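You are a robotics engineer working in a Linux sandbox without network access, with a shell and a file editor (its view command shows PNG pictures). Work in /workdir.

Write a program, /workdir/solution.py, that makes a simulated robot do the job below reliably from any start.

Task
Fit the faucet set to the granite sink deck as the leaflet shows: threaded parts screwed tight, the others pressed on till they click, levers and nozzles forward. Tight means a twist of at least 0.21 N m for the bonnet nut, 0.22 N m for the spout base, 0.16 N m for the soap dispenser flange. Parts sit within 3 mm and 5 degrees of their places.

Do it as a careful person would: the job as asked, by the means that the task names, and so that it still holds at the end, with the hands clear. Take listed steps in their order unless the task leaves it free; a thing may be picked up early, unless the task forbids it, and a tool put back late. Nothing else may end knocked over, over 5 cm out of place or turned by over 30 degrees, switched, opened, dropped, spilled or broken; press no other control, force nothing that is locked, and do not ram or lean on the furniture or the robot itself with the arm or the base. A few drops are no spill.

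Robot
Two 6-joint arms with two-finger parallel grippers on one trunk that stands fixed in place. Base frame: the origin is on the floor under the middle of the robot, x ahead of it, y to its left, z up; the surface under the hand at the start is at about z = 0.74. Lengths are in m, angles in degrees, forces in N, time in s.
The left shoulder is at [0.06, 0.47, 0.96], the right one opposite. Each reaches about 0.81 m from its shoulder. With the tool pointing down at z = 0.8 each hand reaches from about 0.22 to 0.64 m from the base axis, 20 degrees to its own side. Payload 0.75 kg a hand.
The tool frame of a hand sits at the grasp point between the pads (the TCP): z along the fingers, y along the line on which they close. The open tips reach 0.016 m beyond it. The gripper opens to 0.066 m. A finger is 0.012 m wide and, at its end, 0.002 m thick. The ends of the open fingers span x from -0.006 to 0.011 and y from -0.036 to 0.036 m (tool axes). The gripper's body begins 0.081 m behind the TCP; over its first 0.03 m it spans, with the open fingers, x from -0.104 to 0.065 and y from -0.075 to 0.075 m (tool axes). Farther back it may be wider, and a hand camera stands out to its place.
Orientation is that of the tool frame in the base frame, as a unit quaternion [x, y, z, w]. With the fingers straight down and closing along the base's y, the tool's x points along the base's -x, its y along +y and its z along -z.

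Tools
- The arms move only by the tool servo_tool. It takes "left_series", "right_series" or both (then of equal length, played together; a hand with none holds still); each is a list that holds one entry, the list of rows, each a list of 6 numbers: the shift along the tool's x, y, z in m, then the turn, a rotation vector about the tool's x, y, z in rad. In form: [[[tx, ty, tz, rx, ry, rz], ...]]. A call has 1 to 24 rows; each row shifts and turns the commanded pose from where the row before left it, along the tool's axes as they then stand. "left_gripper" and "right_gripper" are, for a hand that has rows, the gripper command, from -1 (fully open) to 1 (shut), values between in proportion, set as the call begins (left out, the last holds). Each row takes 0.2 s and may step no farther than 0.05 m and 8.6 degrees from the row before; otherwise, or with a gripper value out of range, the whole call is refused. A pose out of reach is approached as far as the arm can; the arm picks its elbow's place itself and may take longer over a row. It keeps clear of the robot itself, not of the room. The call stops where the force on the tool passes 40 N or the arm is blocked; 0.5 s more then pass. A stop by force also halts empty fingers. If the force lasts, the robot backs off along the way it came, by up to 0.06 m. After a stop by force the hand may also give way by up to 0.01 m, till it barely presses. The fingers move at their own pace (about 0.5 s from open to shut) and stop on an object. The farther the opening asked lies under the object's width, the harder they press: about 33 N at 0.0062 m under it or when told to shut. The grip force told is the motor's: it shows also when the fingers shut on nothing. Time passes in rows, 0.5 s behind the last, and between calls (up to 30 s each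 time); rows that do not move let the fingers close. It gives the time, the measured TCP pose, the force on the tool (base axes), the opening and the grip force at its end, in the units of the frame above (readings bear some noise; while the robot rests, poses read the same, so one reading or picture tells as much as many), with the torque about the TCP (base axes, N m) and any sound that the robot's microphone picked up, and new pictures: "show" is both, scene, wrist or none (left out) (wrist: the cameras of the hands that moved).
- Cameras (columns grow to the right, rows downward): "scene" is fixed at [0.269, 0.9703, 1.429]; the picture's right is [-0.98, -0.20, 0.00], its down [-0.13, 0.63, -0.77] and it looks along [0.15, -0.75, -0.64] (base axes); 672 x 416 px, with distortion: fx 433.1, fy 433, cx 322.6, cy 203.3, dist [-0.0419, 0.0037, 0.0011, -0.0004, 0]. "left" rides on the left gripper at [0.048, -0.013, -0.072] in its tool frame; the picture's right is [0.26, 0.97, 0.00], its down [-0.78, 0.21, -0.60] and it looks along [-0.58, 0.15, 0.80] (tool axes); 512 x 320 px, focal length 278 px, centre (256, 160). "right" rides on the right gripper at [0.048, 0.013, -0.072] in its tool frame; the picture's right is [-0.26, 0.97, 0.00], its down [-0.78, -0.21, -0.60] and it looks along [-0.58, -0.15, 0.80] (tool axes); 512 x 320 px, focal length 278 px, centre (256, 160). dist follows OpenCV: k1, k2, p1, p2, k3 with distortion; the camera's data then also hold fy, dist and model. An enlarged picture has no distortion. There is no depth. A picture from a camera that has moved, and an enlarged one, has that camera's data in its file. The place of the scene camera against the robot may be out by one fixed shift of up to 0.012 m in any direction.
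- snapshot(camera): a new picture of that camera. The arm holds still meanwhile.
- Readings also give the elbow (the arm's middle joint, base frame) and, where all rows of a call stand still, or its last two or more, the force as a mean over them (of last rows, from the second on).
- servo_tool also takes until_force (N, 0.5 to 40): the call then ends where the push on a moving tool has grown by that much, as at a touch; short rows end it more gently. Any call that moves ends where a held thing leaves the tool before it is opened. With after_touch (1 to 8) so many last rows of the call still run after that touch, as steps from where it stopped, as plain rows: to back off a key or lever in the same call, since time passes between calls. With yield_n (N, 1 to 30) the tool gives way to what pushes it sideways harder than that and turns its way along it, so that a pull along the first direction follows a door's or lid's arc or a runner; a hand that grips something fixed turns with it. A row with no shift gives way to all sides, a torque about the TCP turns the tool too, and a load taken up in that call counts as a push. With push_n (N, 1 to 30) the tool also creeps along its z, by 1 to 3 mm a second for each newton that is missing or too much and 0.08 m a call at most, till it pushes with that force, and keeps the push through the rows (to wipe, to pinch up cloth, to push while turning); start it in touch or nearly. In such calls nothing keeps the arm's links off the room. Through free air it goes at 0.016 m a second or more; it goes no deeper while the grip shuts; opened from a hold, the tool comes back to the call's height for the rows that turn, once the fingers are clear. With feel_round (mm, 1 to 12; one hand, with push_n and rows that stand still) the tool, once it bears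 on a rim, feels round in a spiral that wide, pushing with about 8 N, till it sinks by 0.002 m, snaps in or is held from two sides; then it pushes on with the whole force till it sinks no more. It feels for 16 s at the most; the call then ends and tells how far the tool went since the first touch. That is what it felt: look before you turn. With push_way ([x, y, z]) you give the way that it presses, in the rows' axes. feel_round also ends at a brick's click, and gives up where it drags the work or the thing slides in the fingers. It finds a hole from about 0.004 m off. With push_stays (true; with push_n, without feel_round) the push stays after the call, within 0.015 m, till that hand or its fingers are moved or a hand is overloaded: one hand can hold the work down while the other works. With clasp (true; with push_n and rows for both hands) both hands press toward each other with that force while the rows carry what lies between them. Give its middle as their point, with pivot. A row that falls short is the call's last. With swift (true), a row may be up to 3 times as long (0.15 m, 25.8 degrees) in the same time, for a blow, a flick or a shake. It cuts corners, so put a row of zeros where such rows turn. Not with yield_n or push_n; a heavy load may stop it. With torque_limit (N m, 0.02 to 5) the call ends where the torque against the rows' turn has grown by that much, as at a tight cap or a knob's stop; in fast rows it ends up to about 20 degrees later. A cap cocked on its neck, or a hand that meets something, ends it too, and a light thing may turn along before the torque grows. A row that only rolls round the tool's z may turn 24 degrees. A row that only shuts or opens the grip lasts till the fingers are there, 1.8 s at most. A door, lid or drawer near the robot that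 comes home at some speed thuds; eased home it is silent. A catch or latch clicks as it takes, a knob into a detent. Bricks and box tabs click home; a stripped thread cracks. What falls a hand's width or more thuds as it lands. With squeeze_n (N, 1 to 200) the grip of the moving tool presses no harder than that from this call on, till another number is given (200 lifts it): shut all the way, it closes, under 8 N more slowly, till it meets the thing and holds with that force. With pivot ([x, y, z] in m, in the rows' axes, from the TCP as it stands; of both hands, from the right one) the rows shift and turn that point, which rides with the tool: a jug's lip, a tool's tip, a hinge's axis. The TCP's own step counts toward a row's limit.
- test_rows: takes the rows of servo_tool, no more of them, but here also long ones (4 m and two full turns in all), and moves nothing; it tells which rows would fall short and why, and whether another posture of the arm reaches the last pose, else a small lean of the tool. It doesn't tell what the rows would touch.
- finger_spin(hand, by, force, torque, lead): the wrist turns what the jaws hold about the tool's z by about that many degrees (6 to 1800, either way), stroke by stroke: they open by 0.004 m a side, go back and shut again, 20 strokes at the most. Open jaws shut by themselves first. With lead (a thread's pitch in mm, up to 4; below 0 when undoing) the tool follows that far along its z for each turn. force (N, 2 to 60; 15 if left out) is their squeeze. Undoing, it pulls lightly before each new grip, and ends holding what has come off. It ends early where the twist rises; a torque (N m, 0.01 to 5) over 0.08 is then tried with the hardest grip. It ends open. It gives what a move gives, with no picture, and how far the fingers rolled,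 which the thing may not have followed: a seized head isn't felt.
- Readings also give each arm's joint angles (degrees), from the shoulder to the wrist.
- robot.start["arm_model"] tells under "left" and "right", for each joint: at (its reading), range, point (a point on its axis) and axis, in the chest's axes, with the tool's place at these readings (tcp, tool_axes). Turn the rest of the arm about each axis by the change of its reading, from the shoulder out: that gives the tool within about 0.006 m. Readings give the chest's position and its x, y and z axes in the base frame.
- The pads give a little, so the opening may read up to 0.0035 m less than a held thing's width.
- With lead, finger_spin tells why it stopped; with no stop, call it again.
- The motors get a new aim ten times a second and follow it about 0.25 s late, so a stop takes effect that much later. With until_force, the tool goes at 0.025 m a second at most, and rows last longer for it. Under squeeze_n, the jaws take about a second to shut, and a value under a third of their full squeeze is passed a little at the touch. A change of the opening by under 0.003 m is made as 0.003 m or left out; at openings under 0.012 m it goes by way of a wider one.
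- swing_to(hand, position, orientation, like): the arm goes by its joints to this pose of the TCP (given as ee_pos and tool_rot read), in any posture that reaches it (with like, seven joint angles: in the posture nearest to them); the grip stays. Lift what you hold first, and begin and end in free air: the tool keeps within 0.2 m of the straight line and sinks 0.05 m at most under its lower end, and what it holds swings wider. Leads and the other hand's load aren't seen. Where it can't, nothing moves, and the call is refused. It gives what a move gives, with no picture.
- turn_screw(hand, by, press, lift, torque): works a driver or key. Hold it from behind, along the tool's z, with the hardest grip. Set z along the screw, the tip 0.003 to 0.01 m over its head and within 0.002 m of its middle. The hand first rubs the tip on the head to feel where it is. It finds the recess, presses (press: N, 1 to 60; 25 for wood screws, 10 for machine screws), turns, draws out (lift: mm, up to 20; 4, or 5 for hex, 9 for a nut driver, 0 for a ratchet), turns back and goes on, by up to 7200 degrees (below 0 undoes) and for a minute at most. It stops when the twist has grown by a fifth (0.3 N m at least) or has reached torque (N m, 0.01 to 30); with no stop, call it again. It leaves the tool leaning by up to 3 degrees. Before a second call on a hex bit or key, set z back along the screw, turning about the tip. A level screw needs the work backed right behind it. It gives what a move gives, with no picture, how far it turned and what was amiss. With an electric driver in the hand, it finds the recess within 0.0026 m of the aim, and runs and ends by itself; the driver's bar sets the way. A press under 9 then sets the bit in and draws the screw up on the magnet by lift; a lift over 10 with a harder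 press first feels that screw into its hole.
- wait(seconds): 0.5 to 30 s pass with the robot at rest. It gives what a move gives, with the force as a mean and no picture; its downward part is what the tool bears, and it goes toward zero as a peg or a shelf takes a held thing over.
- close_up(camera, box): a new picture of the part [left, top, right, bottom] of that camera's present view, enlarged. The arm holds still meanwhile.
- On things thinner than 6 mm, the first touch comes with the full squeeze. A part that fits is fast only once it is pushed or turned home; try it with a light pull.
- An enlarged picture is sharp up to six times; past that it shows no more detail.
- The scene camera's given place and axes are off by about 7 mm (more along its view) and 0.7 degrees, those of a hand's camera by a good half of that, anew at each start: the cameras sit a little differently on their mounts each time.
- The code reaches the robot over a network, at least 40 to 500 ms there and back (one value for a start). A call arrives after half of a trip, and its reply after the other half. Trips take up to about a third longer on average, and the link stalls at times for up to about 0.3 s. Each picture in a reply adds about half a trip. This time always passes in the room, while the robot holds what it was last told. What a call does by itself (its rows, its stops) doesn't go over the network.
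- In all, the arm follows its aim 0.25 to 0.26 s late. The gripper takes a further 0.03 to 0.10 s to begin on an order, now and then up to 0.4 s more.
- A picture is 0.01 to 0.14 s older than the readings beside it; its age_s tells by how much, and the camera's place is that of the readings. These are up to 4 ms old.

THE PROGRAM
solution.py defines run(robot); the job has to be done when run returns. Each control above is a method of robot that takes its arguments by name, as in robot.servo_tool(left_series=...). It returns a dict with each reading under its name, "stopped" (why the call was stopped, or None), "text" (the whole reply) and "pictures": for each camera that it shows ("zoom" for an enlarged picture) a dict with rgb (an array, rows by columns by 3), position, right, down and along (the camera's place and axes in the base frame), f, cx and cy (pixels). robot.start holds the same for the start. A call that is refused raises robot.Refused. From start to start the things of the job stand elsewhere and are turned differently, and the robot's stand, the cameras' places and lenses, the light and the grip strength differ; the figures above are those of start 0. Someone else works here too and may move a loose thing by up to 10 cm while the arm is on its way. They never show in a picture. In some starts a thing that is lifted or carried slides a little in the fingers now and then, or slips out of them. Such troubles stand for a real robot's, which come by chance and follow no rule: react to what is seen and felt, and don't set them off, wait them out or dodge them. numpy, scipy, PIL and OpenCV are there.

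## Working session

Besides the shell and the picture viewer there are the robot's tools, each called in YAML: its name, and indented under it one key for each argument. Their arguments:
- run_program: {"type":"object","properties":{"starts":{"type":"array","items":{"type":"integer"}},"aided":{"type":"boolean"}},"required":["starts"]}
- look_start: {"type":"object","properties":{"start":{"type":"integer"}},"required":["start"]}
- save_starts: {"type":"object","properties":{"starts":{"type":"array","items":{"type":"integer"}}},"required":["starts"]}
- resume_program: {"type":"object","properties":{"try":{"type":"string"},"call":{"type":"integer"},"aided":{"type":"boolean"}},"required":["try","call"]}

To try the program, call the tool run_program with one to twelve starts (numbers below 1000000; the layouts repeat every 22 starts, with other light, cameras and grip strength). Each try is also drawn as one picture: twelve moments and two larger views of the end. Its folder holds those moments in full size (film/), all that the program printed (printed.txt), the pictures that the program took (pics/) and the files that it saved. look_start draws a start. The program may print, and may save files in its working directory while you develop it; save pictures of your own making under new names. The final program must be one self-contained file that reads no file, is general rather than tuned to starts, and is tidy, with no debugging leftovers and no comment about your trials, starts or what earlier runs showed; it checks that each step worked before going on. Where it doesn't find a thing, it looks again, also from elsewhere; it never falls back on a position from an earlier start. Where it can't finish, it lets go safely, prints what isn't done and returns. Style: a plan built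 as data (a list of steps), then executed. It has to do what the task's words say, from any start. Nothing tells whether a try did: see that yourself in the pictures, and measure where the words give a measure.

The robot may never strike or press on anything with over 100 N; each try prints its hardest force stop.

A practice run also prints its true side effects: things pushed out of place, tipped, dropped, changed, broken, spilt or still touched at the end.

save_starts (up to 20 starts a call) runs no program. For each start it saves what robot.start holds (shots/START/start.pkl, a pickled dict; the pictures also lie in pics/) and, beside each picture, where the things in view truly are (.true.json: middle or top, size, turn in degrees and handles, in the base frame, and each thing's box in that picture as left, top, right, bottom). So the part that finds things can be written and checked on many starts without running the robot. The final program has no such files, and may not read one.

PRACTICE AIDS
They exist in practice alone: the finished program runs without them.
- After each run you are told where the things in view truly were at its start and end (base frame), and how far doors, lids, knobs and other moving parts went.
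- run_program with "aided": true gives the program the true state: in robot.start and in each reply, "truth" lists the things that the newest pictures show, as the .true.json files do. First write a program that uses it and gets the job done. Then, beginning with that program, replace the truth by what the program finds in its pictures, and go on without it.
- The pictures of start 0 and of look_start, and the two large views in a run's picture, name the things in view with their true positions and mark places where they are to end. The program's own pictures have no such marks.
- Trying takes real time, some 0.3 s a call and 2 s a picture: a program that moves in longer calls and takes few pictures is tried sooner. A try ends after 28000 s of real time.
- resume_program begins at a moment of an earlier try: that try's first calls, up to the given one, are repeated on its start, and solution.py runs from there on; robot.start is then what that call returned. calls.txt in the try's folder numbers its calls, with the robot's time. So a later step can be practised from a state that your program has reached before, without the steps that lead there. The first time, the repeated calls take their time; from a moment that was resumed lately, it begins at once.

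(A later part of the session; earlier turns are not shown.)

```bash
cd /workdir; cat src/72_survey.py src/90_job.py
```

```text
# ---------------------------------------------------------------- surveying the table

HEADROOM = 0.215
RECOGNISED = 0.27


class Surveyor(Handler):
    """Looks over the whole table, and finds the deck and the parts."""

    def home(self, step):
        return self.scene.deck.pose @ shift(0, STATIONS[step.station] * MM, step.seat * MM)

    def outlooks(self, arm, targets, tilts, sweep):
        """Tool poses high over the table from which the camera looks at the targets, as far as the arm can take them."""
        count = len(targets)
        tools, eyes, sights = self.cameras(arm, self.random.uniform(-sweep, sweep, count), self.random.uniform(*tilts, count))
        body = apply(tools, self.scene.hand.points(GRIP_OPEN))
        distance = (HEADROOM + 0.025 + eyes[:, 2] - body[..., 2].min(1)) / np.maximum(-sights[:, 2], 0.1)
        places = targets - distance[:, None] * sights - eyes
        tools = shift(*places.T) @ tools
        q, ahead = arm.solve(tools), body[..., 0] + places[:, :1]
        farthest = np.where(np.abs(places[:, 1] + 0.38) < 0.1, 0.78, 0.68)
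        return tools[arm.comfortable(q) & (np.abs(q[:, 0]) < 100 * DEG) & (q[:, 2] < 145 * DEG) & (places[:, 1] * arm.side > -0.12)
                     & (distance < 0.62) & (ahead.max(1) < farthest) & (ahead.min(1) > 0.08)]

    def viewpoints(self, arm, varied):
        """Tool poses that look steeply down on all of an arm's side; if varied, also slanting ones for the calibration."""
        grid = np.array(list(itertools.product(np.arange(0.24, 0.77, 0.04), np.arange(-0.08, 0.7, 0.04) * arm.side, [TABLE])))
        grid = grid[grid[:, 1] > -0.56]
        chosen = []
        for x, y, tilt in itertools.product((0.38, 0.58), (-0.03, 0.15, 0.33), (-25, 5, 30)) if varied else ():
            chosen += list(self.outlooks(arm, np.tile([x, y * arm.side, TABLE], (150, 1)), (tilt - 14, tilt + 14), 120)[:1])
        offered = np.concatenate([self.outlooks(arm, grid, (-60, 0), 180) for _ in range(6)])
        worth = np.array([arm.sample.within(arm.sample.tool @ inverse(tool)).shows(grid) * unit(tool[:3, 3] + 0.07 * UP - grid)[:, 2] ** 8
                          for tool in [*chosen, *offered]])
        seen, worth = 0.05 + worth[:len(chosen)].sum(0), worth[len(chosen):]
        for _ in range(9 if varied else 13):
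            best = np.log(seen + worth).sum(1).argmax()
            chosen.append(offered[best])
            seen, worth[best] = seen + worth[best], 0
        return chosen

    def tour(self, varied=False):
        """Views of the whole table from both hands."""
        views = []
        for arm in sorted(self.arms, key=lambda arm: arm is not self.arm):
            self.use(arm)
            arm.set_gap(GRIP_OPEN)
            relief = self.scene.relief()
            tools = [tool for tool in self.viewpoints(arm, varied) if self.clear(arm.solve(tool)[None], relief)]
            while tools:
                nearest = np.abs(arm.solve(np.array(tools)) - arm.goal).max(1).argmin()
                self.travel(tools.pop(nearest), show="wrist", rest=3)
                views.append(arm.view())
        return views

    def calibrate(self):
        """Finds the errors of the arms and the height of the table; returns the views taken and the points seen in them."""
        calibration, self.scene.table = Calibration(self.arms), TABLE + HEADROOM - 0.02
        for self.arm in self.arms:
            self.park()
        for _ in range(3):
            for view in self.tour(varied=True):
                calibration.add(view)
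            if calibration.adjust():
                heights = calibration.points[:, 2] - DECK_HEIGHT
                self.scene.table = np.median(heights[np.abs(heights - TABLE) < 0.014])
                return calibration.views, calibration.points
        raise Failed("the cameras can't be calibrated")

    def find_deck(self, overview, views):
        scene, deck = self.scene, self.scene.shapes["deck"]
        if not scene.things:
            scene.add("deck", np.eye(4))
            for kind, y in STATIONS.items():
                scene.add(kind, shift(y=y * MM))
        rough = [confirm(deck, pose, views, (3, 3, 1, 0.1, 0.1, 1))
                 for pose in overview.search(deck, turned(deck, shift(z=DECK_HEIGHT), math.pi), 3)]
        moved = max(rough, key=MERIT)[1] @ turn(2, [0, math.pi]) @ inverse(scene.deck.pose)
        merit, moved = max((confirm(scene.assembly(), pose, views, (2, 2, 1, 0.01, 0.01, 0.5), count=10) for pose in moved), key=MERIT)
        if merit < RECOGNISED:
            raise Lost("the deck can't be found")
        scene.move_deck(moved)
        scene.table = scene.deck.pose[2, 3] - DECK_HEIGHT

    def find_leaflet(self, points):
        """Puts a board through the feature points that rise behind the deck."""
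        offsets = points - self.scene.deck.middle
        points = near = points[(np.abs(offsets - [0.25, 0, 0.13]) < [0.19, 0.4, 0.15]).all(1)]
        for limit in (0.05, 0.02, 0.008, 0.004):
            if len(near) < 20:
                return
            middle = near.mean(0)
            normal = np.linalg.svd(near - middle, full_matrices=False)[2][2]
            near = points[np.abs((points - middle) @ normal) < limit]
        normal *= np.sign(normal[2])
        pose = shift(*middle) @ turn(2, math.atan2(-normal[1], -normal[0])) @ turn(1, -math.acos(normal[2]))
        across = np.percentile(apply(inverse(pose), near)[:, 1], [3, 97]).mean()
        self.scene.add("leaflet", pose @ shift((self.scene.table - middle[2]) / pose[2, 0], across), loose=True)

    def candidates(self, kind, overview, oddness):
        """Poses at which a kind of thing may be, each with how unusual it is."""
        shape, found = self.scene.shapes[kind], []
        if kind in ("tray", "stand"):
            return [(pose, 0) for pose in overview.search(shape, turned(shape, np.eye(4), math.pi), 3)]
        if family(kind) in SLOTS:
            holder, x, y, z = SLOTS[family(kind)]
            slots = [thing.pose @ turn(2, end) @ shift(-x * MM, side * MM, z * MM) for thing in self.scene.of_kind(holder)
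                     for end in (0, math.pi) for side in {y, -y}]
            found = [(slot @ turn(2, yaw * DEG), 0) for slot in slots for yaw in (range(-48, 49, 6) if kind == "spout" else [0])]
        for poses, odd in self.lying(kind) if oddness or not found else ():
            found += [(pose, odd) for pose in overview.search(shape, poses, 5)] if odd <= oddness else []
        return found

    def lying(self, kind):
        """For each way that a part can rest: its poses at all headings, and how unusual it is."""
        shape = self.scene.shapes[kind]
        for rest, oddness in rest_poses(kind, shape):
            period = 2 * math.pi if family(kind) in KEYED or abs(rest[2, 2]) < 0.99 else math.pi / 3 if kind == "nut" else 0
            yield turned(shape, rest, period), oddness

    def on_top(self, kind, overview):
        """Offers of the poses in which a part may have fallen on the deck, the tray or the stand."""
        scene, shape, offers = self.scene, self.scene.shapes[kind], []
        for top, (poses, _) in itertools.product(scene.of_kind("deck", "tray", "stand"), self.lying(kind)):
            height = top.pose[2, 3] + top.shape.high[2] - scene.table
            found = [Thing(kind, shape, pose) for pose in overview.search(shape, shift(z=height) @ poses, 60)]
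            found = [thing for thing in found if (np.abs(apply(inverse(top.pose), thing.middle[None])[0, :2]) < top.shape.high[:2]).all()]
            offers += [(kind, thing.pose, 2) for thing in found
                       if not any(thing.overlaps(other) for other in scene.on_deck() if other is not top)][:3]
        return offers

    def recognise(self, wanted, views, offers):
        """Adds the wanted kinds to the scene at the offered (kind, pose, oddness) that match best; returns those still wanted."""
        scene, rated = self.scene, []
        for kind, pose, oddness in offers:
            shape = scene.shapes[kind]
            others = scene.around(apply(pose, shape.middle[None])[0])
            lean = 0.05 if pose[2, 2] > 0.999 and kind != "spout" else 1.5
            fits = [confirm(shape, pose, views, (2.5, 2.5, 1, lean, lean, 4), others)]
            if kind == "sprayer" and fits[0][0] > 0.17:
                fits += [confirm(shape, rolled, views, (3, 3, 1, 6, 6, 4), others) for rolled in fits[0][1] @ turn(2, SPINS[::6])]
            merit, pose = max(fits, key=MERIT)
            thing, holders = Thing(kind, shape, pose, True), ["tray", "stand"] if oddness > 1 else SLOTS.get(family(kind), [])[:1]
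            gain = merit - 0.03 * oddness - RECOGNISED
            if gain > 0:
                rivals = [other for other in scene.things if other.kind not in holders and (other.loose or oddness < 2)]
                rated.append((gain - sum(0.2 if other.kind == "leaflet" else 1 for other in rivals if thing.overlaps(other)), thing))
        places = []
        for gain, thing in sorted(rated, key=MERIT, reverse=True):
            place = next((place for place in places if thing.overlaps(next(iter(place.values()))[1])), None)
            if place is not None:
                place.setdefault(thing.kind, (gain, thing))
            elif gain > 0:
                places.append({thing.kind: (gain, thing)})
        gains = np.reshape([max(place.get(kind, [0])[0], 0) for kind in wanted for place in places], (len(wanted), len(places)))
        chosen = {row: places[column][wanted[row]][1] for row, column in zip(*linear_sum_assignment(gains, maximize=True)) if gains[row, column]}
        scene.things += chosen.values()
        return [kind for row, kind in enumerate(wanted) if row not in chosen]

    def on_station(self, step):
        """Offers of the poses in which a part may have been left on its station."""
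        yaws = SPINS[::3] if family(step.part) in KEYED else SPINS[:12:3] if step.part == "nut" else [0]
        poses = [shift(z=rise * MM) @ turn(2, yaw) for rise in np.arange(0, step.entry - step.seat + 4, 4) for yaw in yaws]
        if step.ring:
            poses += [shift(z=(step.entry + 1) * MM) @ turn(2, yaw) @ shift(-12 * MM) @ turn(1, tilt * DEG) @ shift(14 * MM)
                      for yaw in SPINS[::6] for tilt in (15, 22, 29, 36)]
        return [(step.part, self.home(step) @ pose, 2) for pose in poses]

    def find_all(self, views, steps, points=None):
        """Finds the deck, the tray, the stand and the parts for the steps anew; returns the kinds that it could not find."""
        scene, overview, parts = self.scene, Overview(views, self.scene.table), [step.part for step in steps]
        known = [thing for thing in scene.things + scene.unseen if thing.is_part]
        earlier = [(thing.kind, thing.pose, 0) for thing in known]
        scene.things = [thing for thing in scene.things if not thing.loose or thing.kind == "leaflet"]
        scene.unseen = known
        self.find_deck(overview, views)
        if points is not None:
            self.find_leaflet(points)
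        self.recognise(["tray", "stand"], views, [(kind, *offer) for kind in ("tray", "stand") for offer in self.candidates(kind, overview, 0)])
        overview.blot_out([thing for thing in scene.things if thing.shape.radius > 0.1])
        parts = self.recognise(parts, views, [offer for offer in earlier if offer[0] != steps[0].part])
        for oddness in (1,) if earlier else (0, 1):
            offers = [(kind, *offer) for kind in sorted(set(parts)) for offer in self.candidates(kind, overview, oddness)]
            offers += [offer for offer in earlier + self.on_station(steps[0]) if offer[0] in parts] if earlier else []
            parts = self.recognise(parts, views, offers)
        if earlier and steps[0].part in parts:
            parts = self.recognise(parts, views, self.on_top(steps[0].part, Overview(views, scene.table)))
        scene.things += [Thing("rails", scene.shapes["rails"], thing.pose, True) for thing in scene.of_kind("tray")]
        scene.unseen = [thing for thing in known if thing.kind in parts and not any(map(thing.overlaps, scene.of_kind(thing.kind)))]
        return parts

    def survey(self, steps):
        """Looks over the table, and again from other places while a part for the steps is missing."""
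        scene = self.scene
        views, points = (self.tour(), None) if scene.things else self.calibrate()
        for _ in range(2):
            if not self.find_all(views, steps, points):
                break
            views, points = views + self.tour(), None
        else:
            self.find_all(views, steps)
        if scene.area is None:
            scene.area = np.vstack([apply(thing.pose, thing.shape.sparse)[:, :2] for thing in scene.things if thing.kind != "sprayer"])
# ---------------------------------------------------------------- the job

ATTEMPTS = 6
HEIGHT_TOLERANCE = 3 * MM
TURN_TOLERANCE = 2.5 * DEG
LOCKED_TURN_TOLERANCE = 4.2 * DEG


class Job(Shifter):
    """Works through a plan, and starts a step over when it goes wrong."""

    def __init__(self, robot, plan):
        super().__init__(robot)
        self.troubles = (Failed, robot.Refused, ArithmeticError, LookupError, ValueError, cv2.error)
        self.to_do = list(plan)

    def part_for(self, step):
        things = [thing for thing in self.scene.of_kind(step.part) if thing.loose]
        if not things:
            raise Lost(f"the {step.part} can't be found")
        return min(things, key=lambda thing: np.linalg.norm((thing.pose - self.home(step))[:3, 3]))

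    def mount(self, step, thing, latched=False):
        """Brings a part to its station, by as many moves as that takes, and fastens it; returns whether it got fast."""
        for _ in range(8):
            move = self.router.next_move(thing, shift(z=step.release * MM) @ self.home(step), step)
            if self.aim_at(thing, move):
                self.grab(thing, move)
                if latched:
                    self.pull_off()
                self.lift()
                if move.final:
                    return self.fasten(step, self.insert(step, shift(z=-step.release * MM) @ move.pose))
                self.set_down(move.pose)
                latched = False
        raise Failed(f"the {step.part} can't be brought to its station")

    def finish(self, step, thing, fast):
        """Checks a part on its station, and presses, turns or refits it until it sits right."""
        presses = 0
        for _ in range(14):
            height, turned = self.check(step, thing)
            if step.swivels and abs(turned) > TURN_TOLERANCE:
                self.straighten(step, thing)
            elif abs(turned) > LOCKED_TURN_TOLERANCE:
                fast = self.mount(step, thing, latched=True)
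            elif fast and height < HEIGHT_TOLERANCE + presses * MM:
                return
            elif presses < 3:
                fast, presses = self.fasten_again(step, thing), presses + 1
            else:
                break
        raise Failed(f"the {step.part} does not sit right")

    def fit(self, step):
        for _ in range(6):
            if not self.make_room(self.part_for(step), self.to_do):
                break
        thing = self.part_for(step)
        on_station = np.linalg.norm((thing.pose - self.home(step))[:2, 3]) < 4 * MM and thing.pose[2, 2] > math.cos(5 * DEG)
        self.finish(step, thing, not on_station and self.mount(step, thing))
        home = self.home(step)
        thing.pose, thing.loose = home @ turn(2, heading(inverse(home) @ thing.pose)), False

    def free_hand(self):
        """Takes the hand away from the work, and leaves on the table what it holds."""
        arm = self.arm
        arm.push = 0
        if self.load and not self.load.loose:
            self.let_go()
        elif self.load:
            self.set_down(self.router.aside(arm, self.load, self.hold))
        else:
            arm.fingers(max(arm.gap, (1 - arm.grip) / 2 * GRIP_OPEN))
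            arm.glide(self.standoff(arm.target), step=0.008)

    def carry_out(self):
        """Fits the parts one by one; those that it could not fit stay in to_do."""
        failures, surveyed = 0, False
        while self.to_do and failures < ATTEMPTS:
            step = self.to_do[0]
            try:
                if failures:
                    self.free_hand()
                if not surveyed:
                    self.survey(self.to_do)
                surveyed = True
                self.fit(step)
                print(f"{step.part} fitted at the {step.station}")
                self.to_do, failures = self.to_do[1:], 0
            except self.troubles as trouble:
                print(f"{step.part}: {trouble}")
                failures, surveyed = failures + 1, False

    def withdraw(self):
        """Lets go of everything and parks the arm."""
        for action in [self.free_hand] * bool(self.to_do) + [self.park]:
            try:
                action()
            except self.troubles as trouble:
                print(trouble)


def run(robot):
    job = Job(robot, PLAN)
    job.carry_out()
    job.withdraw()
    print("Not done: " + ", ".join(step.part for step in job.to_do) if job.to_do else "All parts are fitted.")
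```

```bash
cd /workdir; cat src/80_fitter.py src/85_deck.py
```

```text
# ---------------------------------------------------------------- fitting parts to the deck

TWIST_FRICTION = 0.1


class Fitter(Surveyor):
    """Sets parts into their seats, fastens them and checks them."""

    def follow_deck(self, views, point, others=()):
        """Corrects the place of the deck and of all on it by views of a point's surroundings; returns the correction."""
        error, score = locate(self.scene.assembly(), np.eye(4), views, (2, 2, 1.2, 0.15, 0.15, 0.4), shift(*point), others)
        if 0 < score < FOUND:
            raise Lost("the deck is not where it was")
        moved = shift(*apply(error, point[None])[0]) @ turn(2, heading(error)) @ shift(*-point)
        self.scene.move_deck(moved)
        return moved

    def headroom(self, step):
        """Height over its seat from which a part is clear of all that stands at its station."""
        home = self.home(step)
        return max(apply(thing.pose, thing.shape.surface)[:, 2].max() for thing in self.scene.things
                   if not thing.loose and np.linalg.norm((thing.pose - home)[:2, 3]) < 0.01) - home[2, 3]

    def line_up(self, step, goal):
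        """Brings the load near its seat, and returns the goal as seen from there."""
        arm, mouth = self.arm, shift(z=self.headroom(step)) @ goal
        rim = apply(mouth, lathe((14, -8), (14, 0), (7, 0), sides=12)[0].reshape(-1, 3))
        self.travel(self.lookout(self.places_near(mouth @ inverse(self.hold), (20, 35, 50, 65)), rim, margin=1), show="wrist")
        view = arm.view()
        self.measure_hold()
        return self.follow_deck([view, view.enlarged(rim)], mouth[:3, 3], [(self.load.shape, view.tool @ self.hold)]) @ goal

    def enter(self, step, seat):
        """Feels for the mouth of the seat with light touches, and returns the tool's seated pose as felt, or None."""
        arm, top, entry = self.arm, self.headroom(step), (step.entry - step.seat) * MM
        inside = ((step.entry + step.slides) / 2 - step.seat) * MM
        stops = np.r_[top + 0.018, np.linspace(top + 0.01, entry + 0.004, 2 + int((top - entry) / 0.008))]
        spots = np.stack(np.meshgrid(*[np.linspace(-5, 5, 21) * MM] * 2), -1)
        chance, spot = np.exp(-0.5 * (spots ** 2).sum(-1) / (1.3 * MM) ** 2), np.zeros(2)
        for _ in range(5):
            aim = shift(*spot) @ seat
            for height in stops:
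                arm.glide(shift(z=height) @ aim, step=0.006)
                if (arm.pose - arm.target)[2, 3] > 6 * MM:
                    break
                arm.learn_trim((0.7, 0.7, 0.5))
            tried = (arm.pose - seat)[:2, 3]
            if self.press(aim, 8, inside - 1.2 * MM) < inside:
                return shift(*(arm.pose - seat)[:2, 3]) @ seat
            chance *= 1 - 0.85 * np.exp(-(((spots - tried) ** 2).sum(-1) / (1.3 * MM) ** 2) ** 2)
            spot = spots.reshape(-1, 2)[ndimage.gaussian_filter(chance, 2).argmax()]
            arm.push = 0
            arm.glide(shift(z=top + 0.024) @ aim)
        return None

    def hook(self, step, goal):
        """Hooks a slanting ring on its stud by the low side, rolls it level about that, and returns the tool's seated pose.

        A ring tips in the fingers at the least touch, so it would jam if it were lowered straight.
        """
        arm, seat, ahead = self.arm, goal @ inverse(self.hold), -unit(goal[:3, 2] * [1, 1, 0])
        mouth = shift(z=(step.entry - step.seat - 1.5) * MM) @ seat
        for height in (24, 16, 10, 5.5, 2):
            arm.glide(shift(*(height * UP - 5 * ahead) * MM) @ mouth, step=0.006)
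            arm.learn_trim((0.6, 0.6, 0.6))
        for forward, height in ((3, 1.5), (3.5, -1), (4, -3.5), (2, -6), (0, -8.5)):
            arm.glide(shift(*(height * UP + forward * ahead) * MM) @ mouth, step=0.003, show="wrist")
            arm.learn_trim((0, 0, 0.3))
            self.feel_load()
            self.measure_hold()
        if angle_between((arm.pose @ self.hold)[:3, 2], UP) > 22 * DEG:
            arm.glide(shift(z=0.03) @ mouth)
            raise Failed(f"the {step.part} does not go on")
        return seat

    def face(self, goal):
        """Turns the load about its axis until it points as the goal does; returns the turn."""
        arm, turned = self.arm, np.eye(4)
        for _ in range(3):
            self.measure_hold()
            pose = arm.pose @ self.hold
            error = heading(inverse(pose) @ goal)
            if abs(error) < 1.2 * DEG:
                break
            fix = about(shift(*pose[:3, 3]), turn(2, error))
            arm.glide(fix @ arm.target, step=0.003, show="wrist")
            turned = fix @ turned
        return turned

    def press(self, seat, force, depth=-1):
        """Pushes straight down until the tool is below the depth or sinks no more; returns its height over the seat.

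        What the tool stays behind its command is asked of the joints as a force, so that the push does not slant.
        """
        arm = self.arm
        now, trim, clicks = arm.pose[2, 3] - seat[2, 3], arm.trim, arm.clicks
        height = min(arm.target[2, 3] - seat[2, 3] - arm.push * arm.give, now)
        for _ in range(40):
            before, limit = now, now - 0.003 - force * arm.give
            height = max(height - 0.004 - min(arm.push, 4) * arm.give, limit)
            level = max(height, now - 0.003)
            arm.learn_trim((0.55, 0.55, 0))
            arm.push = (level - height) / arm.give + 0.1
            arm.glide(shift(z=level) @ seat, step=0.003)
            now = arm.pose[2, 3] - seat[2, 3]
            if arm.cut_short or arm.clicks > clicks or now < depth or height == limit and before - now < 0.4 * MM:
                break
        arm.trim = trim
        self.feel_load()
        return now

    def ease(self):
        """Takes the push off."""
        arm = self.arm
        arm.push = 0
        arm.glide(shift(z=(arm.pose - arm.target)[2, 3] - MM) @ arm.target)

    def pull_off(self):
        """Pulls the load straight up until its catch lets go."""
        arm, start = self.arm, self.arm.target
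        for arm.push in range(-4, -37, -4):
            arm.glide(shift(z=0.003) @ start, step=0.003)
            if arm.cut_short or (arm.pose - start)[2, 3] > 0.008:
                break
        arm.push = 0

    def stroke(self, pose):
        """The least and the greatest angle by which the hand can go round a part at this pose."""
        arm, hand, relief = self.arm, self.scene.hand, self.scene.relief(self.load)
        angles = np.arange(-130, 131, 5) * DEG
        tools = pose @ turn(2, angles) @ inverse(self.hold)
        q = arm.solve(tools, arm.goal)
        free = arm.comfortable(q) & np.isfinite(relief.crowding(apply(tools, hand.points(self.grip.gap)), hand.margins))
        smooth = np.abs(np.diff(q, axis=0)).max(1) < 16 * DEG
        low = high = len(angles) // 2
        while high - low < 24:
            ways = [(abs(q[new, 5]), new) for new, link in ((low - 1, low - 1), (high + 1, high))
                    if 0 <= new < len(angles) and free[new] and smooth[link]]
            if not ways:
                break
            low, high = min(low, min(ways)[1]), max(high, min(ways)[1])
        return angles[low], angles[high]

    def screw(self, step, seat):
        """Turns the load home stroke by stroke, then tightens it in small steps; returns the twist reached."""
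        arm = self.arm
        self.press(seat, 3)
        self.ease()
        pose = shift(z=2 * MM) @ seat @ self.hold
        low, high = self.stroke(pose)
        period = 2 * math.pi / self.grip.sides if self.grip.sides else 5 * DEG

        def go_round(start, end, height=0.0, pace=7.5 * DEG, **options):
            angles = np.linspace(start, end, int(abs(end - start) / pace) + 2)[1:]
            arm.play(arm.through(shift(z=height) @ pose @ turn(2, angles) @ inverse(self.hold)), **options)

        def regrip(start, end):
            arm.fingers(self.grip.gap)
            if not arm.aim_known:
                arm.swing(arm.solve(pose @ turn(2, start) @ inverse(self.hold), arm.goal))
            go_round(start, end)
            arm.learn_trim((0.5, 0.5, 0.5))
            arm.fingers(0)
            return end

        angle, turned, twists = 0.0, 0.0, None
        while turned < 5.5 * 2 * math.pi:
            if angle < low + DEG or not arm.aim_known:
                angle = regrip(angle, angle + (high - angle + DEG) // period * period)
            elif twists is None:
                go_round(angle, low, -1.5 * MM, 6 * DEG, rest=0, torque_limit=0.15)
                reached = heading(inverse(pose) @ arm.pose @ self.hold) if arm.cut_short else low
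                angle, turned, twists = reached, turned + max(angle - reached, 5 * DEG), [] if arm.cut_short else None
            else:
                go_round(angle, angle - 3 * DEG, -MM, rest=1)
                angle, twists = angle - 3 * DEG, twists + [arm.torque[2] - TWIST_FRICTION]
                if twists[-1] > 1.7 * step.twist or len(twists) > 12 and max(twists) > 1.15 * step.twist:
                    return max(twists)
                if len(twists) > 12:
                    twists = None
        raise Failed("the thread does not take")

    def insert(self, step, goal):
        """Sets the load into the mouth of its seat, and returns the tool's seated pose."""
        self.arm.clicks = 0
        if step.ring:
            closing = (goal @ inverse(self.hold))[:3, 1]
            slant = about(shift(*goal[:3, 3] + 1.5 * MM * UP), from_step(np.r_[0, 0, 0, -RING_TILT * closing]))
            return self.hook(step, self.line_up(step, slant @ goal))
        for _ in range(3):
            goal = self.line_up(step, goal)
            seat = self.enter(step, goal @ inverse(self.hold))
            if seat is not None:
                return self.face(goal) @ seat if family(step.part) in KEYED else seat
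        raise Failed(f"the {step.part} does not go in")

    def fasten(self, step, seat):
        """Screws or presses the load home and lets go of it; returns whether it was felt or heard to get fast."""
        arm, twist = self.arm, 0.0
        if step.twist:
            twist = self.screw(step, seat)
        else:
            if arm.clicks < 1 or not step.clicks:
                self.press(seat, step.push, (step.release + 2 if step.release else -12) * MM)
            self.ease()
        self.let_go()
        return twist >= step.twist and (arm.clicks > 0 or not step.clicks)

    def fasten_again(self, step, thing):
        """Presses on the top of a part that is not home yet, or else takes hold of it anew."""
        if family(step.part) not in TOPS:
            move = self.router.regrasp(thing, bool(step.twist))
            self.aim_at(thing, move)
            self.grab(thing, move)
            return self.fasten(step, shift(z=(self.home(step) - thing.pose)[2, 3]) @ self.arm.target) or not step.twist
        move = self.router.push_on(thing)
        self.aim_at(thing, move)
        arm, tool = self.arm, thing.pose @ move.grasp
        arm.set_gap(move.grip.gap)
        self.travel(shift(z=0.03) @ tool)
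        arm.approach(shift(z=2 * MM) @ tool, -UP)
        self.press(shift(z=(self.home(step) - thing.pose)[2, 3]) @ tool, step.push, -6 * MM)
        self.ease()
        arm.glide(shift(z=0.03) @ tool)
        return True

    def straighten(self, step, thing):
        """Turns a part in its seat towards the front."""
        move = self.router.next_turn(thing, self.home(step))
        if self.aim_at(thing, move):
            self.grab(thing, move)
            arm, start, angle = self.arm, self.arm.target, heading(inverse(thing.pose) @ move.pose)
            angles = np.linspace(0, angle, int(abs(angle) / (4 * DEG)) + 3)[1:]
            arm.play(arm.through(about(thing.pose, turn(2, angles)) @ start), show="wrist")
            self.face(move.pose)
            self.let_go()

    def inspect(self, step, thing, tool):
        """Finds the pose of a part on its station, if it can from near a tool pose."""
        view = self.look_at(thing, tool)
        self.follow_deck([view], thing.pose[:3, 3], [(thing.shape, thing.pose)])
        home = self.home(step)
        expected = home @ turn(2, heading(inverse(home) @ thing.pose))
        details = corners(thing.shape) if thing.shape.radius < 0.08 else np.array(list(itertools.product((-0.02, 0.02), (-0.02, 0.02), (0, 0.06))))
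        views, others = [view, view.enlarged(apply(expected, details))], self.scene.around(thing.middle, thing)
        spread = (0.4, 0.4, 3, 0.7, 0.7, 1 if self.router.grasps(thing).round else 10)
        pose, score = locate(thing.shape, expected, views, spread, expected, others)
        if score < FOUND:
            raise Lost(f"the {step.part} is not on its station")
        thing.pose = pose

    def check(self, step, thing):
        """Looks at a part on its station, and returns its height over its seat and its turn from forward."""
        try:
            self.inspect(step, thing, self.arm.target)
        except Lost:
            self.inspect(step, thing, None)
        home = self.home(step)
        return (thing.pose - home)[2, 3], heading(inverse(home) @ thing.pose) if family(step.part) in KEYED else 0.0
# ---------------------------------------------------------------- making room behind the deck

HANDLES = ("air gap body", "cap", "cover", "soap stud", "holder")
AWKWARD = 5.0
ASTRAY = 40 * MM


def swung(deck, side, distance):
    """The deck's pose once the foot on one side has come forward by a distance, while the other has stayed."""
    return about(deck @ shift(0, -side * DECK_FOOT), turn(2, side * np.sign(deck[0, 0]) * distance / (2 * DECK_FOOT))) @ deck


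class Shifter(Fitter):
    """Slides the deck forward, end by end, when it keeps the hands from a part behind it, and back again later."""

    def __init__(self, robot):
        super().__init__(robot)
        self.deck_place, self.returns_left = None, 6

    def under(self, deck, things, margin):
        """The things that the deck would meet or cover at a pose."""
        return [thing for thing in things
                if (np.abs(apply(inverse(deck) @ thing.pose, thing.shape.sparse)) < [0.047 + margin, 0.244, 0.068]).all(1).any()]

    def fits(self, *decks):
        fixtures = self.scene.of_kind(*FIXTURES)
        return not any(self.under(deck, fixtures, 0.01) or abs(heading(inverse(self.deck_place) @ deck)) > 20 * DEG for deck in decks)

    def on_deck_at(self, deck):
        return [thing.moved(deck @ inverse(self.scene.deck.pose)) for thing in self.scene.on_deck()]

    def pull_for(self, thing):
        """The side to pull first, and the deck's pose then and in the end, to get at a part; None if that is not called for."""
        scene, grasps, deck = self.scene, self.router.grasps(thing), self.scene.deck.pose

        def awkwardness(pose):
            relief = scene.relief(thing, things=scene.of_kind(*FIXTURES) + self.on_deck_at(pose))
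            return min(grasps.rate(arm, thing.pose, relief, AWKWARD).min() for arm in self.arms)

        if thing.middle[0] < deck[0, 3] + 0.05 or awkwardness(deck) < AWKWARD:
            return None
        enough = min(awkwardness(shift(-0.25) @ deck) + 1, AWKWARD)
        pulls = itertools.combinations_with_replacement(np.arange(0, 0.121, 0.02), 2)
        for (short, long), side in itertools.product(sorted(pulls, key=lambda pull: sum(pull) + 0.6 * pull[1])[1:], (1, -1)):
            halfway = swung(deck, side, long)
            end = swung(halfway, -side, short)
            if self.fits(halfway, end) and awkwardness(end) < enough:
                return side, swung(halfway, side, 0.008), shift(-0.008) @ end
        return None

    def way_back(self):
        """The side to push and the deck's pose then, if it is astray and nothing lies behind it any more."""
        deck = self.scene.deck.pose
        behind = self.under(shift(0.08) @ self.deck_place, [thing for thing in self.scene.things if thing.is_part], 0.08)
        feet = np.array([[0, DECK_FOOT, 0], [0, -DECK_FOOT, 0]])
        astray = (apply(self.deck_place, feet) - apply(deck, feet))[:, 0]
        side = 1 - 2 * astray.argmax()
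        back = swung(deck, side, -astray.max())
        if astray.max() < ASTRAY or not self.returns_left or not self.fits(back) or any(thing.middle[0] > deck[0, 3] for thing in behind):
            return None
        self.returns_left -= 1
        return side, back, back

    def drag(self, side, pose):
        """Takes the deck by a thing on one side, and swings it to a pose."""
        scene, deck = self.scene, self.scene.deck.pose
        handles = [thing for thing in scene.on_deck() if thing.kind in HANDLES and side * (inverse(deck) @ thing.pose)[1, 3] > 0]
        move, handle = min(((self.router.drag(handle, pose @ inverse(deck)), handle) for handle in handles), key=MERIT)
        if move.cost >= HOPELESS:
            return False
        self.use(move.arm)
        self.follow_deck([self.look_at(handle, handle.pose @ move.grasp)], handle.middle)
        self.grab(handle, move)
        pivot, angle = scene.deck.pose @ shift(0, -side * DECK_FOOT), heading(inverse(deck) @ pose)
        motions = about(pivot, turn(2, np.linspace(0, angle, int(abs(angle) / (0.6 * DEG)) + 2)[1:]))
        self.arm.play(self.arm.through(motions @ self.arm.target))
        lag = (self.arm.pose - self.arm.target)[:3, 3] * [1, 1, 0]
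        scene.move_deck(shift(*lag) @ motions[-1])
        self.arm.glide(shift(*lag) @ self.arm.target)
        self.let_go()
        return True

    def make_room(self, thing, steps):
        """Shifts the deck as far as it is needed to get at a part, after clearing away the parts in front of it."""
        scene = self.scene
        if self.deck_place is None:
            self.deck_place = scene.deck.pose
        shifting = self.pull_for(thing) or self.way_back()
        if not shifting:
            return False
        side, halfway, end = shifting
        for _ in range(12):
            ahead = [other for other in scene.things if other.is_part and (other.middle - scene.deck.middle)[0] < 0]
            in_the_way = self.under(halfway, ahead, 0.018) + self.under(end, ahead, 0.018)
            if not in_the_way:
                break
            move = self.router.clear_away(in_the_way[0], [*self.on_deck_at(shift(-0.02) @ halfway), *self.on_deck_at(shift(-0.02) @ end)])
            if self.pick_up(in_the_way[0], move):
                self.set_down(move.pose)
        if in_the_way or not self.drag(side, halfway):
            return False
        self.survey(steps)
        return True
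```

```bash
cd /workdir; cat dev/full.py dev/harness.py dev/sim.py dev/simall.sh dev/o.sh dev/lib.py dev/build.py dev/ed.py; nproc; free -g
```

```text
"""whole job with logging"""
from harness import *
import traceback,resource
def note(*a):
    say(*a);print(*a,file=H.steps,flush=True)
def now(): return f'#{H.base+H.robot.n}'
class J(Job):
    def find_all(s,views,steps,points=None):
        t=time.process_time();H.quiet=True;r=super().find_all(views,steps,points);H.quiet=False
        note('FIND',now(),len(views),'missing',r,round(time.process_time()-t),'s');s.V=views
        if points is not None: pickle.dump(([a.errors for a in s.arms],points,s.arm.reply.get('truth')),open('cal.pkl','wb'))
        return r
    def survey(s,steps):
        old=[(t.kind,t.middle) for t in s.scene.things];super().survey(steps)
        if not old: save_scene(s)
        for th in s.scene.things:
            d=[np.linalg.norm(m-th.middle) for k,m in old if k==th.kind]
            if old and (not d or min(d)>.004):
                note('  MOVED',th.kind,fmt(th.middle,n=0),'by',round(min(d or [9])*1e3),'lean',round(angle_between(th.pose[:3,2],UP)/DEG))
                o=s.scene.around(th.middle,th);b=best_views(s.V,apply(th.pose,th.shape.points),o,1)
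                if b: tile(overlay(th.shape,th.pose,b[0],size=160,others=o,text=f'{now()} found {th.kind}'))
    def fit(s,step):
        i=PLAN.index(step);snap(s,f'{i}_{H.base+H.robot.n}');note(f'STEP {i} {step.part} {now()} t{s.arm.reply["time_s"]:.0f}')
        try: super().fit(step)
        except Exception as e:
            note('  TROUBLE',now(),repr(e),'<',' '.join(f.name for f in traceback.extract_tb(e.__traceback__)[1:]))
            try: scene_zoom(s.arm.pose[:3,3],.12,'trouble');wide(s.arm.view(),'trouble')
            except Exception as e2: say('nopic',e2)
            raise
    def free_hand(s):
        try: super().free_hand()
        except Exception as e: note('  FREE TROUBLE',now(),repr(e),'<',' '.join(f.name for f in traceback.extract_tb(e.__traceback__)[1:]));raise
    def grab(s,thing,move):
        T=thing.pose@move.grasp
        note(f'  grab {now()} {move.arm.name[0]} cost {move.cost:.0f} grip {move.grip.low}/{move.grip.depth} tilt {math.degrees(math.acos(-T[2,2])):.0f} at {fmt(thing.middle,n=0)}'+('' if move.final else f' > {fmt(move.pose[:2,3],n=0)}'))
        super().grab(thing,move)
    def enter(s,step,seat):
        n=H.robot.n;r=super().enter(step,seat);note(f'  enter {now()} calls {H.robot.n-n}','MISS' if r is None else fmt((r-seat)[:2,3]));return r
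    def screw(s,step,seat):
        n=H.robot.n;r=super().screw(step,seat);note(f'  screw {now()} calls {H.robot.n-n} twist {r:.2f}');return r
    def fasten(s,step,seat):
        r=super().fasten(step,seat)
        if not r: note('  NOT FAST',now())
        return r
    def fasten_again(s,step,thing):
        c=sum(a.clicks for a in s.arms);r=super().fasten_again(step,thing);note('  again',now(),r,'clicks',sum(a.clicks for a in s.arms)-c);return r
    def check(s,step,thing):
        r=super().check(step,thing);P=thing.middle
        T=sorted([t for t in s.arm.reply.get('truth') or [] if family(step.part).split()[-1] in t['name'] and 'deck' not in t['name']],key=lambda t:np.linalg.norm(P-t['centre']))[:1]
        note(f'  check {now()} h {r[0]*1e3:.1f} turn {r[1]/DEG:.1f}',*[f"| true foot {t['foot_top_z'][0]*1e3-808-step.seat:.0f} tilt {t['tilt']}" for t in T]);return r
def begin(robot):
    H.steps=open('steps.txt','w');return start(robot)
def whole(w):
    names(w)
    try: w.carry_out();w.withdraw();note('LEFT',[s.part for s in w.to_do],now(),'t',round(w.arm.reply['time_s']),'cpu',round(time.process_time()),'real',round(time.time()-H.t0),'MB',resource.getrusage(0).ru_maxrss>>10)
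    except Exception: note('CRASH',traceback.format_exc())
    finally: flush()
def which(robot):
    for n in range(22):
        try:
            if np.allclose(pickle.load(open(f'/workdir/shots/{n}/start.pkl','rb'))['left_ee_pos'],robot.start['left_ee_pos'],atol=2e-4): return n
        except FileNotFoundError: pass
def quick(robot,cls,plan=PLAN):
    """a job that starts from the stored survey of this start"""
    n=which(robot);d=sorted(glob.glob(f'/workdir/runs/03[12]_start{n}'))[-1];w=cls(begin(robot),plan);w.number=n;names(w)
    for a,e in zip(w.arms,pickle.load(open(d+'/cal.pkl','rb'))[0]):
        w.scene.table=TABLE+HEADROOM-.02;w.arm=a;w.park()
    for a,e in zip(w.arms,pickle.load(open(d+'/cal.pkl','rb'))[0]):
        a.errors=e;a.sample.locate();a.swing(a.q)
    w.scene.table,T=pickle.load(open(d+'/things.pkl','rb'))
    for k,p,l in T: w.scene.add(k,p,l)
    w.scene.area=np.vstack([apply(t.pose,t.shape.sparse)[:,:2] for t in w.scene.things if t.kind!='sprayer'])
    return w
"""dev wrappers: log of calls, overlays of fits, state snapshots"""
import lib
from lib import *
from draw import overlay,sheet
import os
class H:
    out=None;tiles=[];robot=None;t0=time.time();nsheet=0
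def say(*a):
    print(*a,file=H.out,flush=True)
def fmt(x,k=1000,n=1): return '['+' '.join(f'{v*k:.{n}f}' for v in np.ravel(x))+']'
def start(robot):
    H.out=open('out.txt','w');H.robot=Log(robot);H.tiles=[];H.nsheet=0;return H.robot
def flush():
    if H.tiles:
        x=y=h=0;W=1500;S=np.zeros((4000,W,3),np.uint8)
        for im in H.tiles:
            if x+im.shape[1]>W: x=0;y+=h+3;h=0
            S[y:y+im.shape[0],x:x+im.shape[1]]=im[:,:W];x+=im.shape[1]+3;h=max(h,im.shape[0])
        Image.fromarray(S[:y+h]).save(f'sheet{H.nsheet:02d}.jpg',quality=88);H.nsheet+=1;H.tiles=[]
def tile(im,text=None):
    im=np.ascontiguousarray(im).copy()
    if text: cv2.putText(im,text,(3,12),0,.42,(255,255,0),1)
    H.tiles.append(im)
    if sum(t.shape[0]*t.shape[1] for t in H.tiles)>1500*900: flush()
NAMES={}
_locate=lib.locate
def locate_(shape,pose,views,spread,frame=None,others=(),**k):
    p,s=_locate(shape,pose,views,spread,frame,others,**k)
    if H.out and not getattr(H,'quiet',False):
        n=NAMES.get(id(shape),'deck+');c=shape.middle if frame is None or n!='deck+' else frame[:3,3];m=apply(p,c[None])[0]-apply(pose,c[None])[0]
        say(f'   fit {n} {spread[0]} score {s:.2f} moved {fmt(m)} turned {fmt(Rotation.from_matrix(p[:3,:3]@pose[:3,:3].T).as_rotvec(),1/DEG)} -> {fmt(p[:3,3])}')
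        if spread[0]==3.5 and spread[1]<1 and s<getattr(H,'last',0)+.06: return p,s
        H.last=s
        try: tile(overlay(shape,p,views[-1],size=240,others=others,text=f'{H.base+H.robot.n} {n} {s:.2f}'))
        except Exception as e: say('overlay',e)
    return p,s
lib.locate=locate_;locate=locate_
_call=Arm.call
def call_(self,rows,**o):
    goal=self.target;r=_call(self,rows,**o);e=to_step(inverse(goal)@self.pose)
    extra=[l for l in r['text'].split('\n') if not l.startswith(('left_','right_','time_s','chest','left joints allow','right joints allow','stops so far'))]
    say(f'{H.base+H.robot.n} t{r["time_s"]:.0f} {self.name[0]} n{len(rows)} {({k:(np.round(v,2).tolist() if k in("push_way","pivot") else v) for k,v in o.items() if k!="show"} or "")} at {fmt(self.pose[:3,3])} err {fmt(self.pose[:3,3]-goal[:3,3])} {fmt(goal[:3,:3]@e[3:],1/DEG)} F{fmt(self.force,1,0)} T{fmt(self.torque,1,2)} gap {self.gap*1e3:.1f}'+(f' push {self.push:.0f}' if self.push else ''),' | '.join(x for x in extra if x.strip())[:300])
    return r
Arm.call=call_
def names(w):
    for k,s in w.scene.shapes.items(): NAMES[id(s)]=k
def scene_zoom(P,size=.08,text=''):
    c=H.robot.start['pictures']['scene'];d=np.array(P)-c['position'];z=d@c['along'];u=c['cx']+c['f']*(d@c['right'])/z;v=c['cy']+c['f']*(d@c['down'])/z;h=max(size*c['f']/z/2,30)
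    r=H.robot.close_up(camera='scene',box=[int(u-1.6*h),int(v-h),int(u+1.6*h),int(v+h)]);im=r['pictures']['zoom']['rgb']
    tile(cv2.resize(im,None,fx=240/im.shape[0],fy=240/im.shape[0],interpolation=cv2.INTER_AREA),f'{H.robot.n} {text}')
def wide(v,text=''):
    tile(cv2.resize(v.rgb[::-1,::-1],(384,240),interpolation=cv2.INTER_AREA),f'{H.robot.n} {text}')
def resumed(robot,number):
    """fills in what robot.start lacks after a resume"""
    first=pickle.load(open(f'/workdir/shots/{number}/start.pkl','rb'))
    H.first=first;robot.start={**first,**robot.start,'pictures':first['pictures']}
def snap(w,tag):
    th=w.scene.things
    S=dict(call=H.base+H.robot.n,things=[(t.kind,t.pose,t.loose) for t in th],arm=w.arm and w.arm.name,load=w.load and th.index(w.load),hold=w.hold,grip=w.grip and w.grip.__dict__,
           scene={k:v for k,v in w.scene.__dict__.items() if k not in('shapes','hand','things')},arms=[{k:getattr(a,k) for k in('errors','goal','way','trim','push','aim','aim_known','grip')} for a in w.arms])
    pickle.dump(S,open(f'snap_{tag}.pkl','wb'));say('SNAP',tag,S['call'])
H.base=0
def restore(robot,cls,fn):
    S=pickle.load(open('/workdir/runs/'+fn,'rb'));w=cls(robot);names(w);w.scene.__dict__.update(S['scene']);H.base=S['call']
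    for k,p,l in S['things']: w.scene.add(k,p,l)
    for a,d in zip(w.arms,S['arms']):
        a.__dict__.update(d);a.sample=Arm(Fake(H.first),a.name).sample;a.sample.arm=a
        if a.name==S['arm']: w.arm=a
    if S['load'] is not None: w.load=w.scene.things[S['load']];w.hold=S['hold'];w.grip=Grip(**{k:v for k,v in S['grip'].items() if k!='place'})
    return w
def side_look(w,P,size=.04,dist=.16,tilts=(62,55,48),text='',yaws=(0,-15,15,-30,30,-45,45,-60,60),px=400):
    a=w.arm;P=np.array(P);rel=w.scene.relief(w.load)
    for tilt in tilts:
      for yaw in yaws:
        for dd in(dist,dist*1.3,dist*1.7):
          R=hand_down(yaw*DEG,tilt*DEG);d=R[:3,:3]@unit(np.array([-.25,.1*a.side,.95]))
          T=shift(*(P-d*dd-R[:3,:3]@[.048,-.013*a.side,-.072]))@R;q=a.solve(T)
          if a.comfortable(q) and w.clear(q[None],rel):
            try: w.travel(T,show='wrist')
            except Failed: continue
            v=a.view().enlarged(P+size/2*np.vstack([np.eye(3),-np.eye(3)]));H.robot.note('tag',('side',text,P))
            tile(cv2.resize(v.rgb[::-1,::-1],None,fx=px/v.rgb.shape[0],fy=px/v.rgb.shape[0]),f'{H.robot.n} {text}');return v
    say('no side look',text)

def truth(w,name):
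    return [(t['centre'],t['foot_top_z'],t['yaw'],t['tilt']) for t in w.arm.reply.get('truth',[]) if name in t['name']]
def save_scene(w,V=None):
    pickle.dump((w.scene.table,[(t.kind,t.pose,t.loose) for t in w.scene.things]),open('things.pkl','wb'))
    pickle.dump([a.errors for a in w.arms],open('errors.pkl','wb'))
"""offline kinematic robot for checking routes: python3 dev/sim.py START..."""
import sys;sys.path.insert(0,'/workdir/dev')
import lib
from lib import *
def fmt(x,k=1000,n=0): return '['+' '.join(f'{v*k:.{n}f}' for v in np.ravel(x))+']'
class Rb:
    class Refused(Exception): pass
    def __init__(s,start): s.start=start
N=dict(calls=0,rows=0,pics=0)
def play(self,path,rest=2,show='none',**o):
    if len(path): self.goal=path[-1]
    assert not np.isnan(path).any()
    self.read=self.goal;N['calls']+=1;N['rows']+=len(path)+rest;N['pics']+=show!='none';self.cut_short=False;self.aim_known=True
    bad=~((np.array(path)>self.limits[:,0]-5*DEG)&(np.array(path)<self.limits[:,1]+5*DEG)).all()
    if bad: print('   LIMITS',np.degrees(path[-1]))
Arm.play=play
Arm.swing=lambda s,q:play(s,[q])
Arm.view=lambda s:None
def fingers(s,gap,**o):
    s.set_gap(gap);s.gap=gap if gap>0.001 and gap!=.05 else W.pending
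Arm.fingers=fingers
_sg=Arm.set_gap
def sg(s,g):
    _sg(s,g)
    if not W.load and g>0 and g!=.05: s.gap=g
Arm.set_gap=sg
class Sim(Job):
    def survey(s,steps):
        if s.failed: raise SystemExit
        s.failed=True
    def sight(s,t,v): pass
    def measure_hold(s): pass
    def grab(s,thing,move):
        s.pending=move.grip.width*MM;s.log.append(f'{move.arm.name[0]}{move.cost:.0f}'+('' if move.final else '>'));s.tilts=(thing.pose@move.grasp)[2,2];super().grab(thing,move)
    def line_up(self,step,goal):
        arm, mouth = self.arm, shift(z=self.headroom(step)) @ goal
        rim = apply(mouth, lathe((14, -8), (14, 0), (7, 0), sides=12)[0].reshape(-1, 3))
        t=self.lookout(mouth @ inverse(self.hold), rim, rises=(20, 35, 50, 65), margin=1);self.travel(t)
        v=arm.sample.with_gap(arm.gap);vis=v.within(v.tool@inverse(t)).shows(rim,[(self.load.shape,t@self.hold)]).mean()
        if vis<.5: self.log.append(f'(vis{vis:.1f})')
        # straight glide to the mouth must be free
        rel=self.scene.relief(self.load,.33);top=shift(z=.018)@mouth@inverse(self.hold)
        if not self.clear(np.linspace(arm.goal,arm.solve(top,arm.goal),8),rel,1): self.log.append('(GLIDE)')
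        for h in np.linspace(self.headroom(step)+.018,step.release*MM,12):
            T=shift(z=h)@goal@inverse(self.hold);arm.glide(T)
            if not arm.comfortable(arm.goal): self.log.append('(UNCOMF)');break
        return goal
    def enter(s,step,seat): return seat
    def fasten(s,step,seat):
        s.arm.glide(shift(z=step.release*MM)@seat)
        if step.twist:
            lo,hi=s.stroke(shift(z=2*MM)@seat@s.hold);s.log.append(f'(str{(hi-lo)/DEG:.0f})')
        th=s.load;s.let_go();th.pose=shift(z=-step.release*MM)@th.pose
        if family(step.part) in TOPS:
            try: m=s.router.push_on(th);s.log.append(f'(top{math.degrees(math.acos(-m.grasp[2,2])):.0f})')
            except Failed: s.log.append('(NOTOP)')
        return True
    def check(s,step,thing):
        s.look_at(thing,s.arm.target)
        return 0,heading(inverse(s.home(step))@thing.pose) if family(step.part) in KEYED else 0
    def fit(s,step):
        s.log=[];t=time.time()
        try: super().fit(step)
        finally: print(f'{step.part}: {" ".join(s.log)} {time.time()-t:.0f}s',end='; ',flush=True)
lib.print=lambda *a:None if 'fitted' in a[0] else print('\n  !!',*a)
if __name__=='__main__':
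  for d in sys.argv[1:]:
    n=int(d.split('start')[-1])%22;f=glob.glob(f'/workdir/runs/{d}/things.pkl')[0]
    class W: load=None
    W=Sim(Rb(pickle.load(open(f'/workdir/shots/{n if n<20 else 0}/start.pkl','rb'))),PLAN);W.failed=False
    table,T=pickle.load(open(f,'rb'));W.scene.table=table
    for k,p,l in T: W.scene.add(k,p,l)
    W.scene.area=np.vstack([apply(t.pose,t.shape.sparse)[:,:2] for t in W.scene.things if t.kind!='sprayer'])
    for W.arm in W.arms: W.park()
    print('\n==',d);t=time.time()
    try: W.carry_out()
    except SystemExit: pass
    print('\n',N,round(time.time()-t));N.update(calls=0,rows=0,pics=0)
#!/bin/bash
cd /workdir; a=("$@"); n=${#a[@]}; h=$(( (n+1)/2 ))
OMP_NUM_THREADS=1 timeout 560 python3 dev/sim.py "${a[@]:0:h}" > tmp/simA.txt 2>&1 &
OMP_NUM_THREADS=1 timeout 560 python3 dev/sim.py "${a[@]:h}" > tmp/simB.txt 2>&1; wait; cat tmp/simA.txt tmp/simB.txt | grep -v '^$' | sed -E 's/ [0-4]s;/;/g'
#!/bin/bash
# usage: o.sh run [from] [to] : compact log
f=/workdir/runs/$1/out.txt; [ -f $f ] || f=$(ls -d /workdir/runs/$1*|head -1)/out.txt
awk -v a=${2:-0} -v b=${3:-99999} '{if($2 ~ /^t[0-9]+$/) n=$1} n>=a && n<=b' $f | if [ -n "$FULL" ]; then cat; else sed -E 's/ T\[[^]]*\]//; s/(err \[[^]]*\]) \[[^]]*\]/\1/'; fi | sed -E 's/ +at / /; s/ t[0-9]+ / /; s/ +$//' | cut -c1-${W:-170}
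"""loads src/*.py into one namespace, plus dev helpers"""
import glob,pickle,sys,time,json
for _f in sorted(glob.glob('/workdir/src/*.py')): exec(compile(open(_f).read(),_f,'exec'))
np.set_printoptions(suppress=True, precision=4, linewidth=200)
from PIL import Image
sys.path.insert(0,'/workdir/dev')
from base import Log,load
class Fake:
    def __init__(s,start): s.start=start
def replay(d):
    """arms and views of a logged run"""
    L=load(d);first=L[0][2]
    if 'arm_model' not in first or 'left' not in first['pictures']:
        f=pickle.load(open('/workdir/shots/%s/start.pkl'%d.rstrip('/').split('start')[-1],'rb'));first={**f,**first,'pictures':f['pictures']}
    rb=Fake(first);arms=[Arm(rb,'left'),Arm(rb,'right')];A={a.name:a for a in arms};V=[];tag=None;cam=None
    for i,(n,k,r) in enumerate(L):
        if n=='note':
            if k=='tag': tag=r
            continue
        if 'left_ee_pos' in r:
            for a in arms: a.note(r)
        for c,p in r['pictures'].items():
            h=k.get('camera') if c=='zoom' else c
            if h in A:
                v=View(A[h],p);v.zoom=c=='zoom';v.tag=tag;v.truth=r.get('truth');v.i=i;V.append(v)
    return arms,V,L
"""python3 dev/build.py -> writes the clean solution.py"""
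import glob
open('/workdir/solution.py','w').write('\n\n'.join(open(f).read() for f in sorted(glob.glob('/workdir/src/*.py'))))
def sub(f,a,b,n=1):
    s=open('/workdir/'+f).read();assert s.count(a)>=1,(f,a[:60]);assert n is None or s.count(a)==n,(f,a[:60],s.count(a));open('/workdir/'+f,'w').write(s.replace(a,b))
def between(f,a,b,new):
    s=open('/workdir/'+f).read();i=s.index(a);j=s.index(b,i+1) if b else len(s);open('/workdir/'+f,'w').write(s[:i]+new+s[j:])
2
               total        used        free      shared  buff/cache   available
Mem:               3           0           3           0           0           3
Swap:              0           0           0
```

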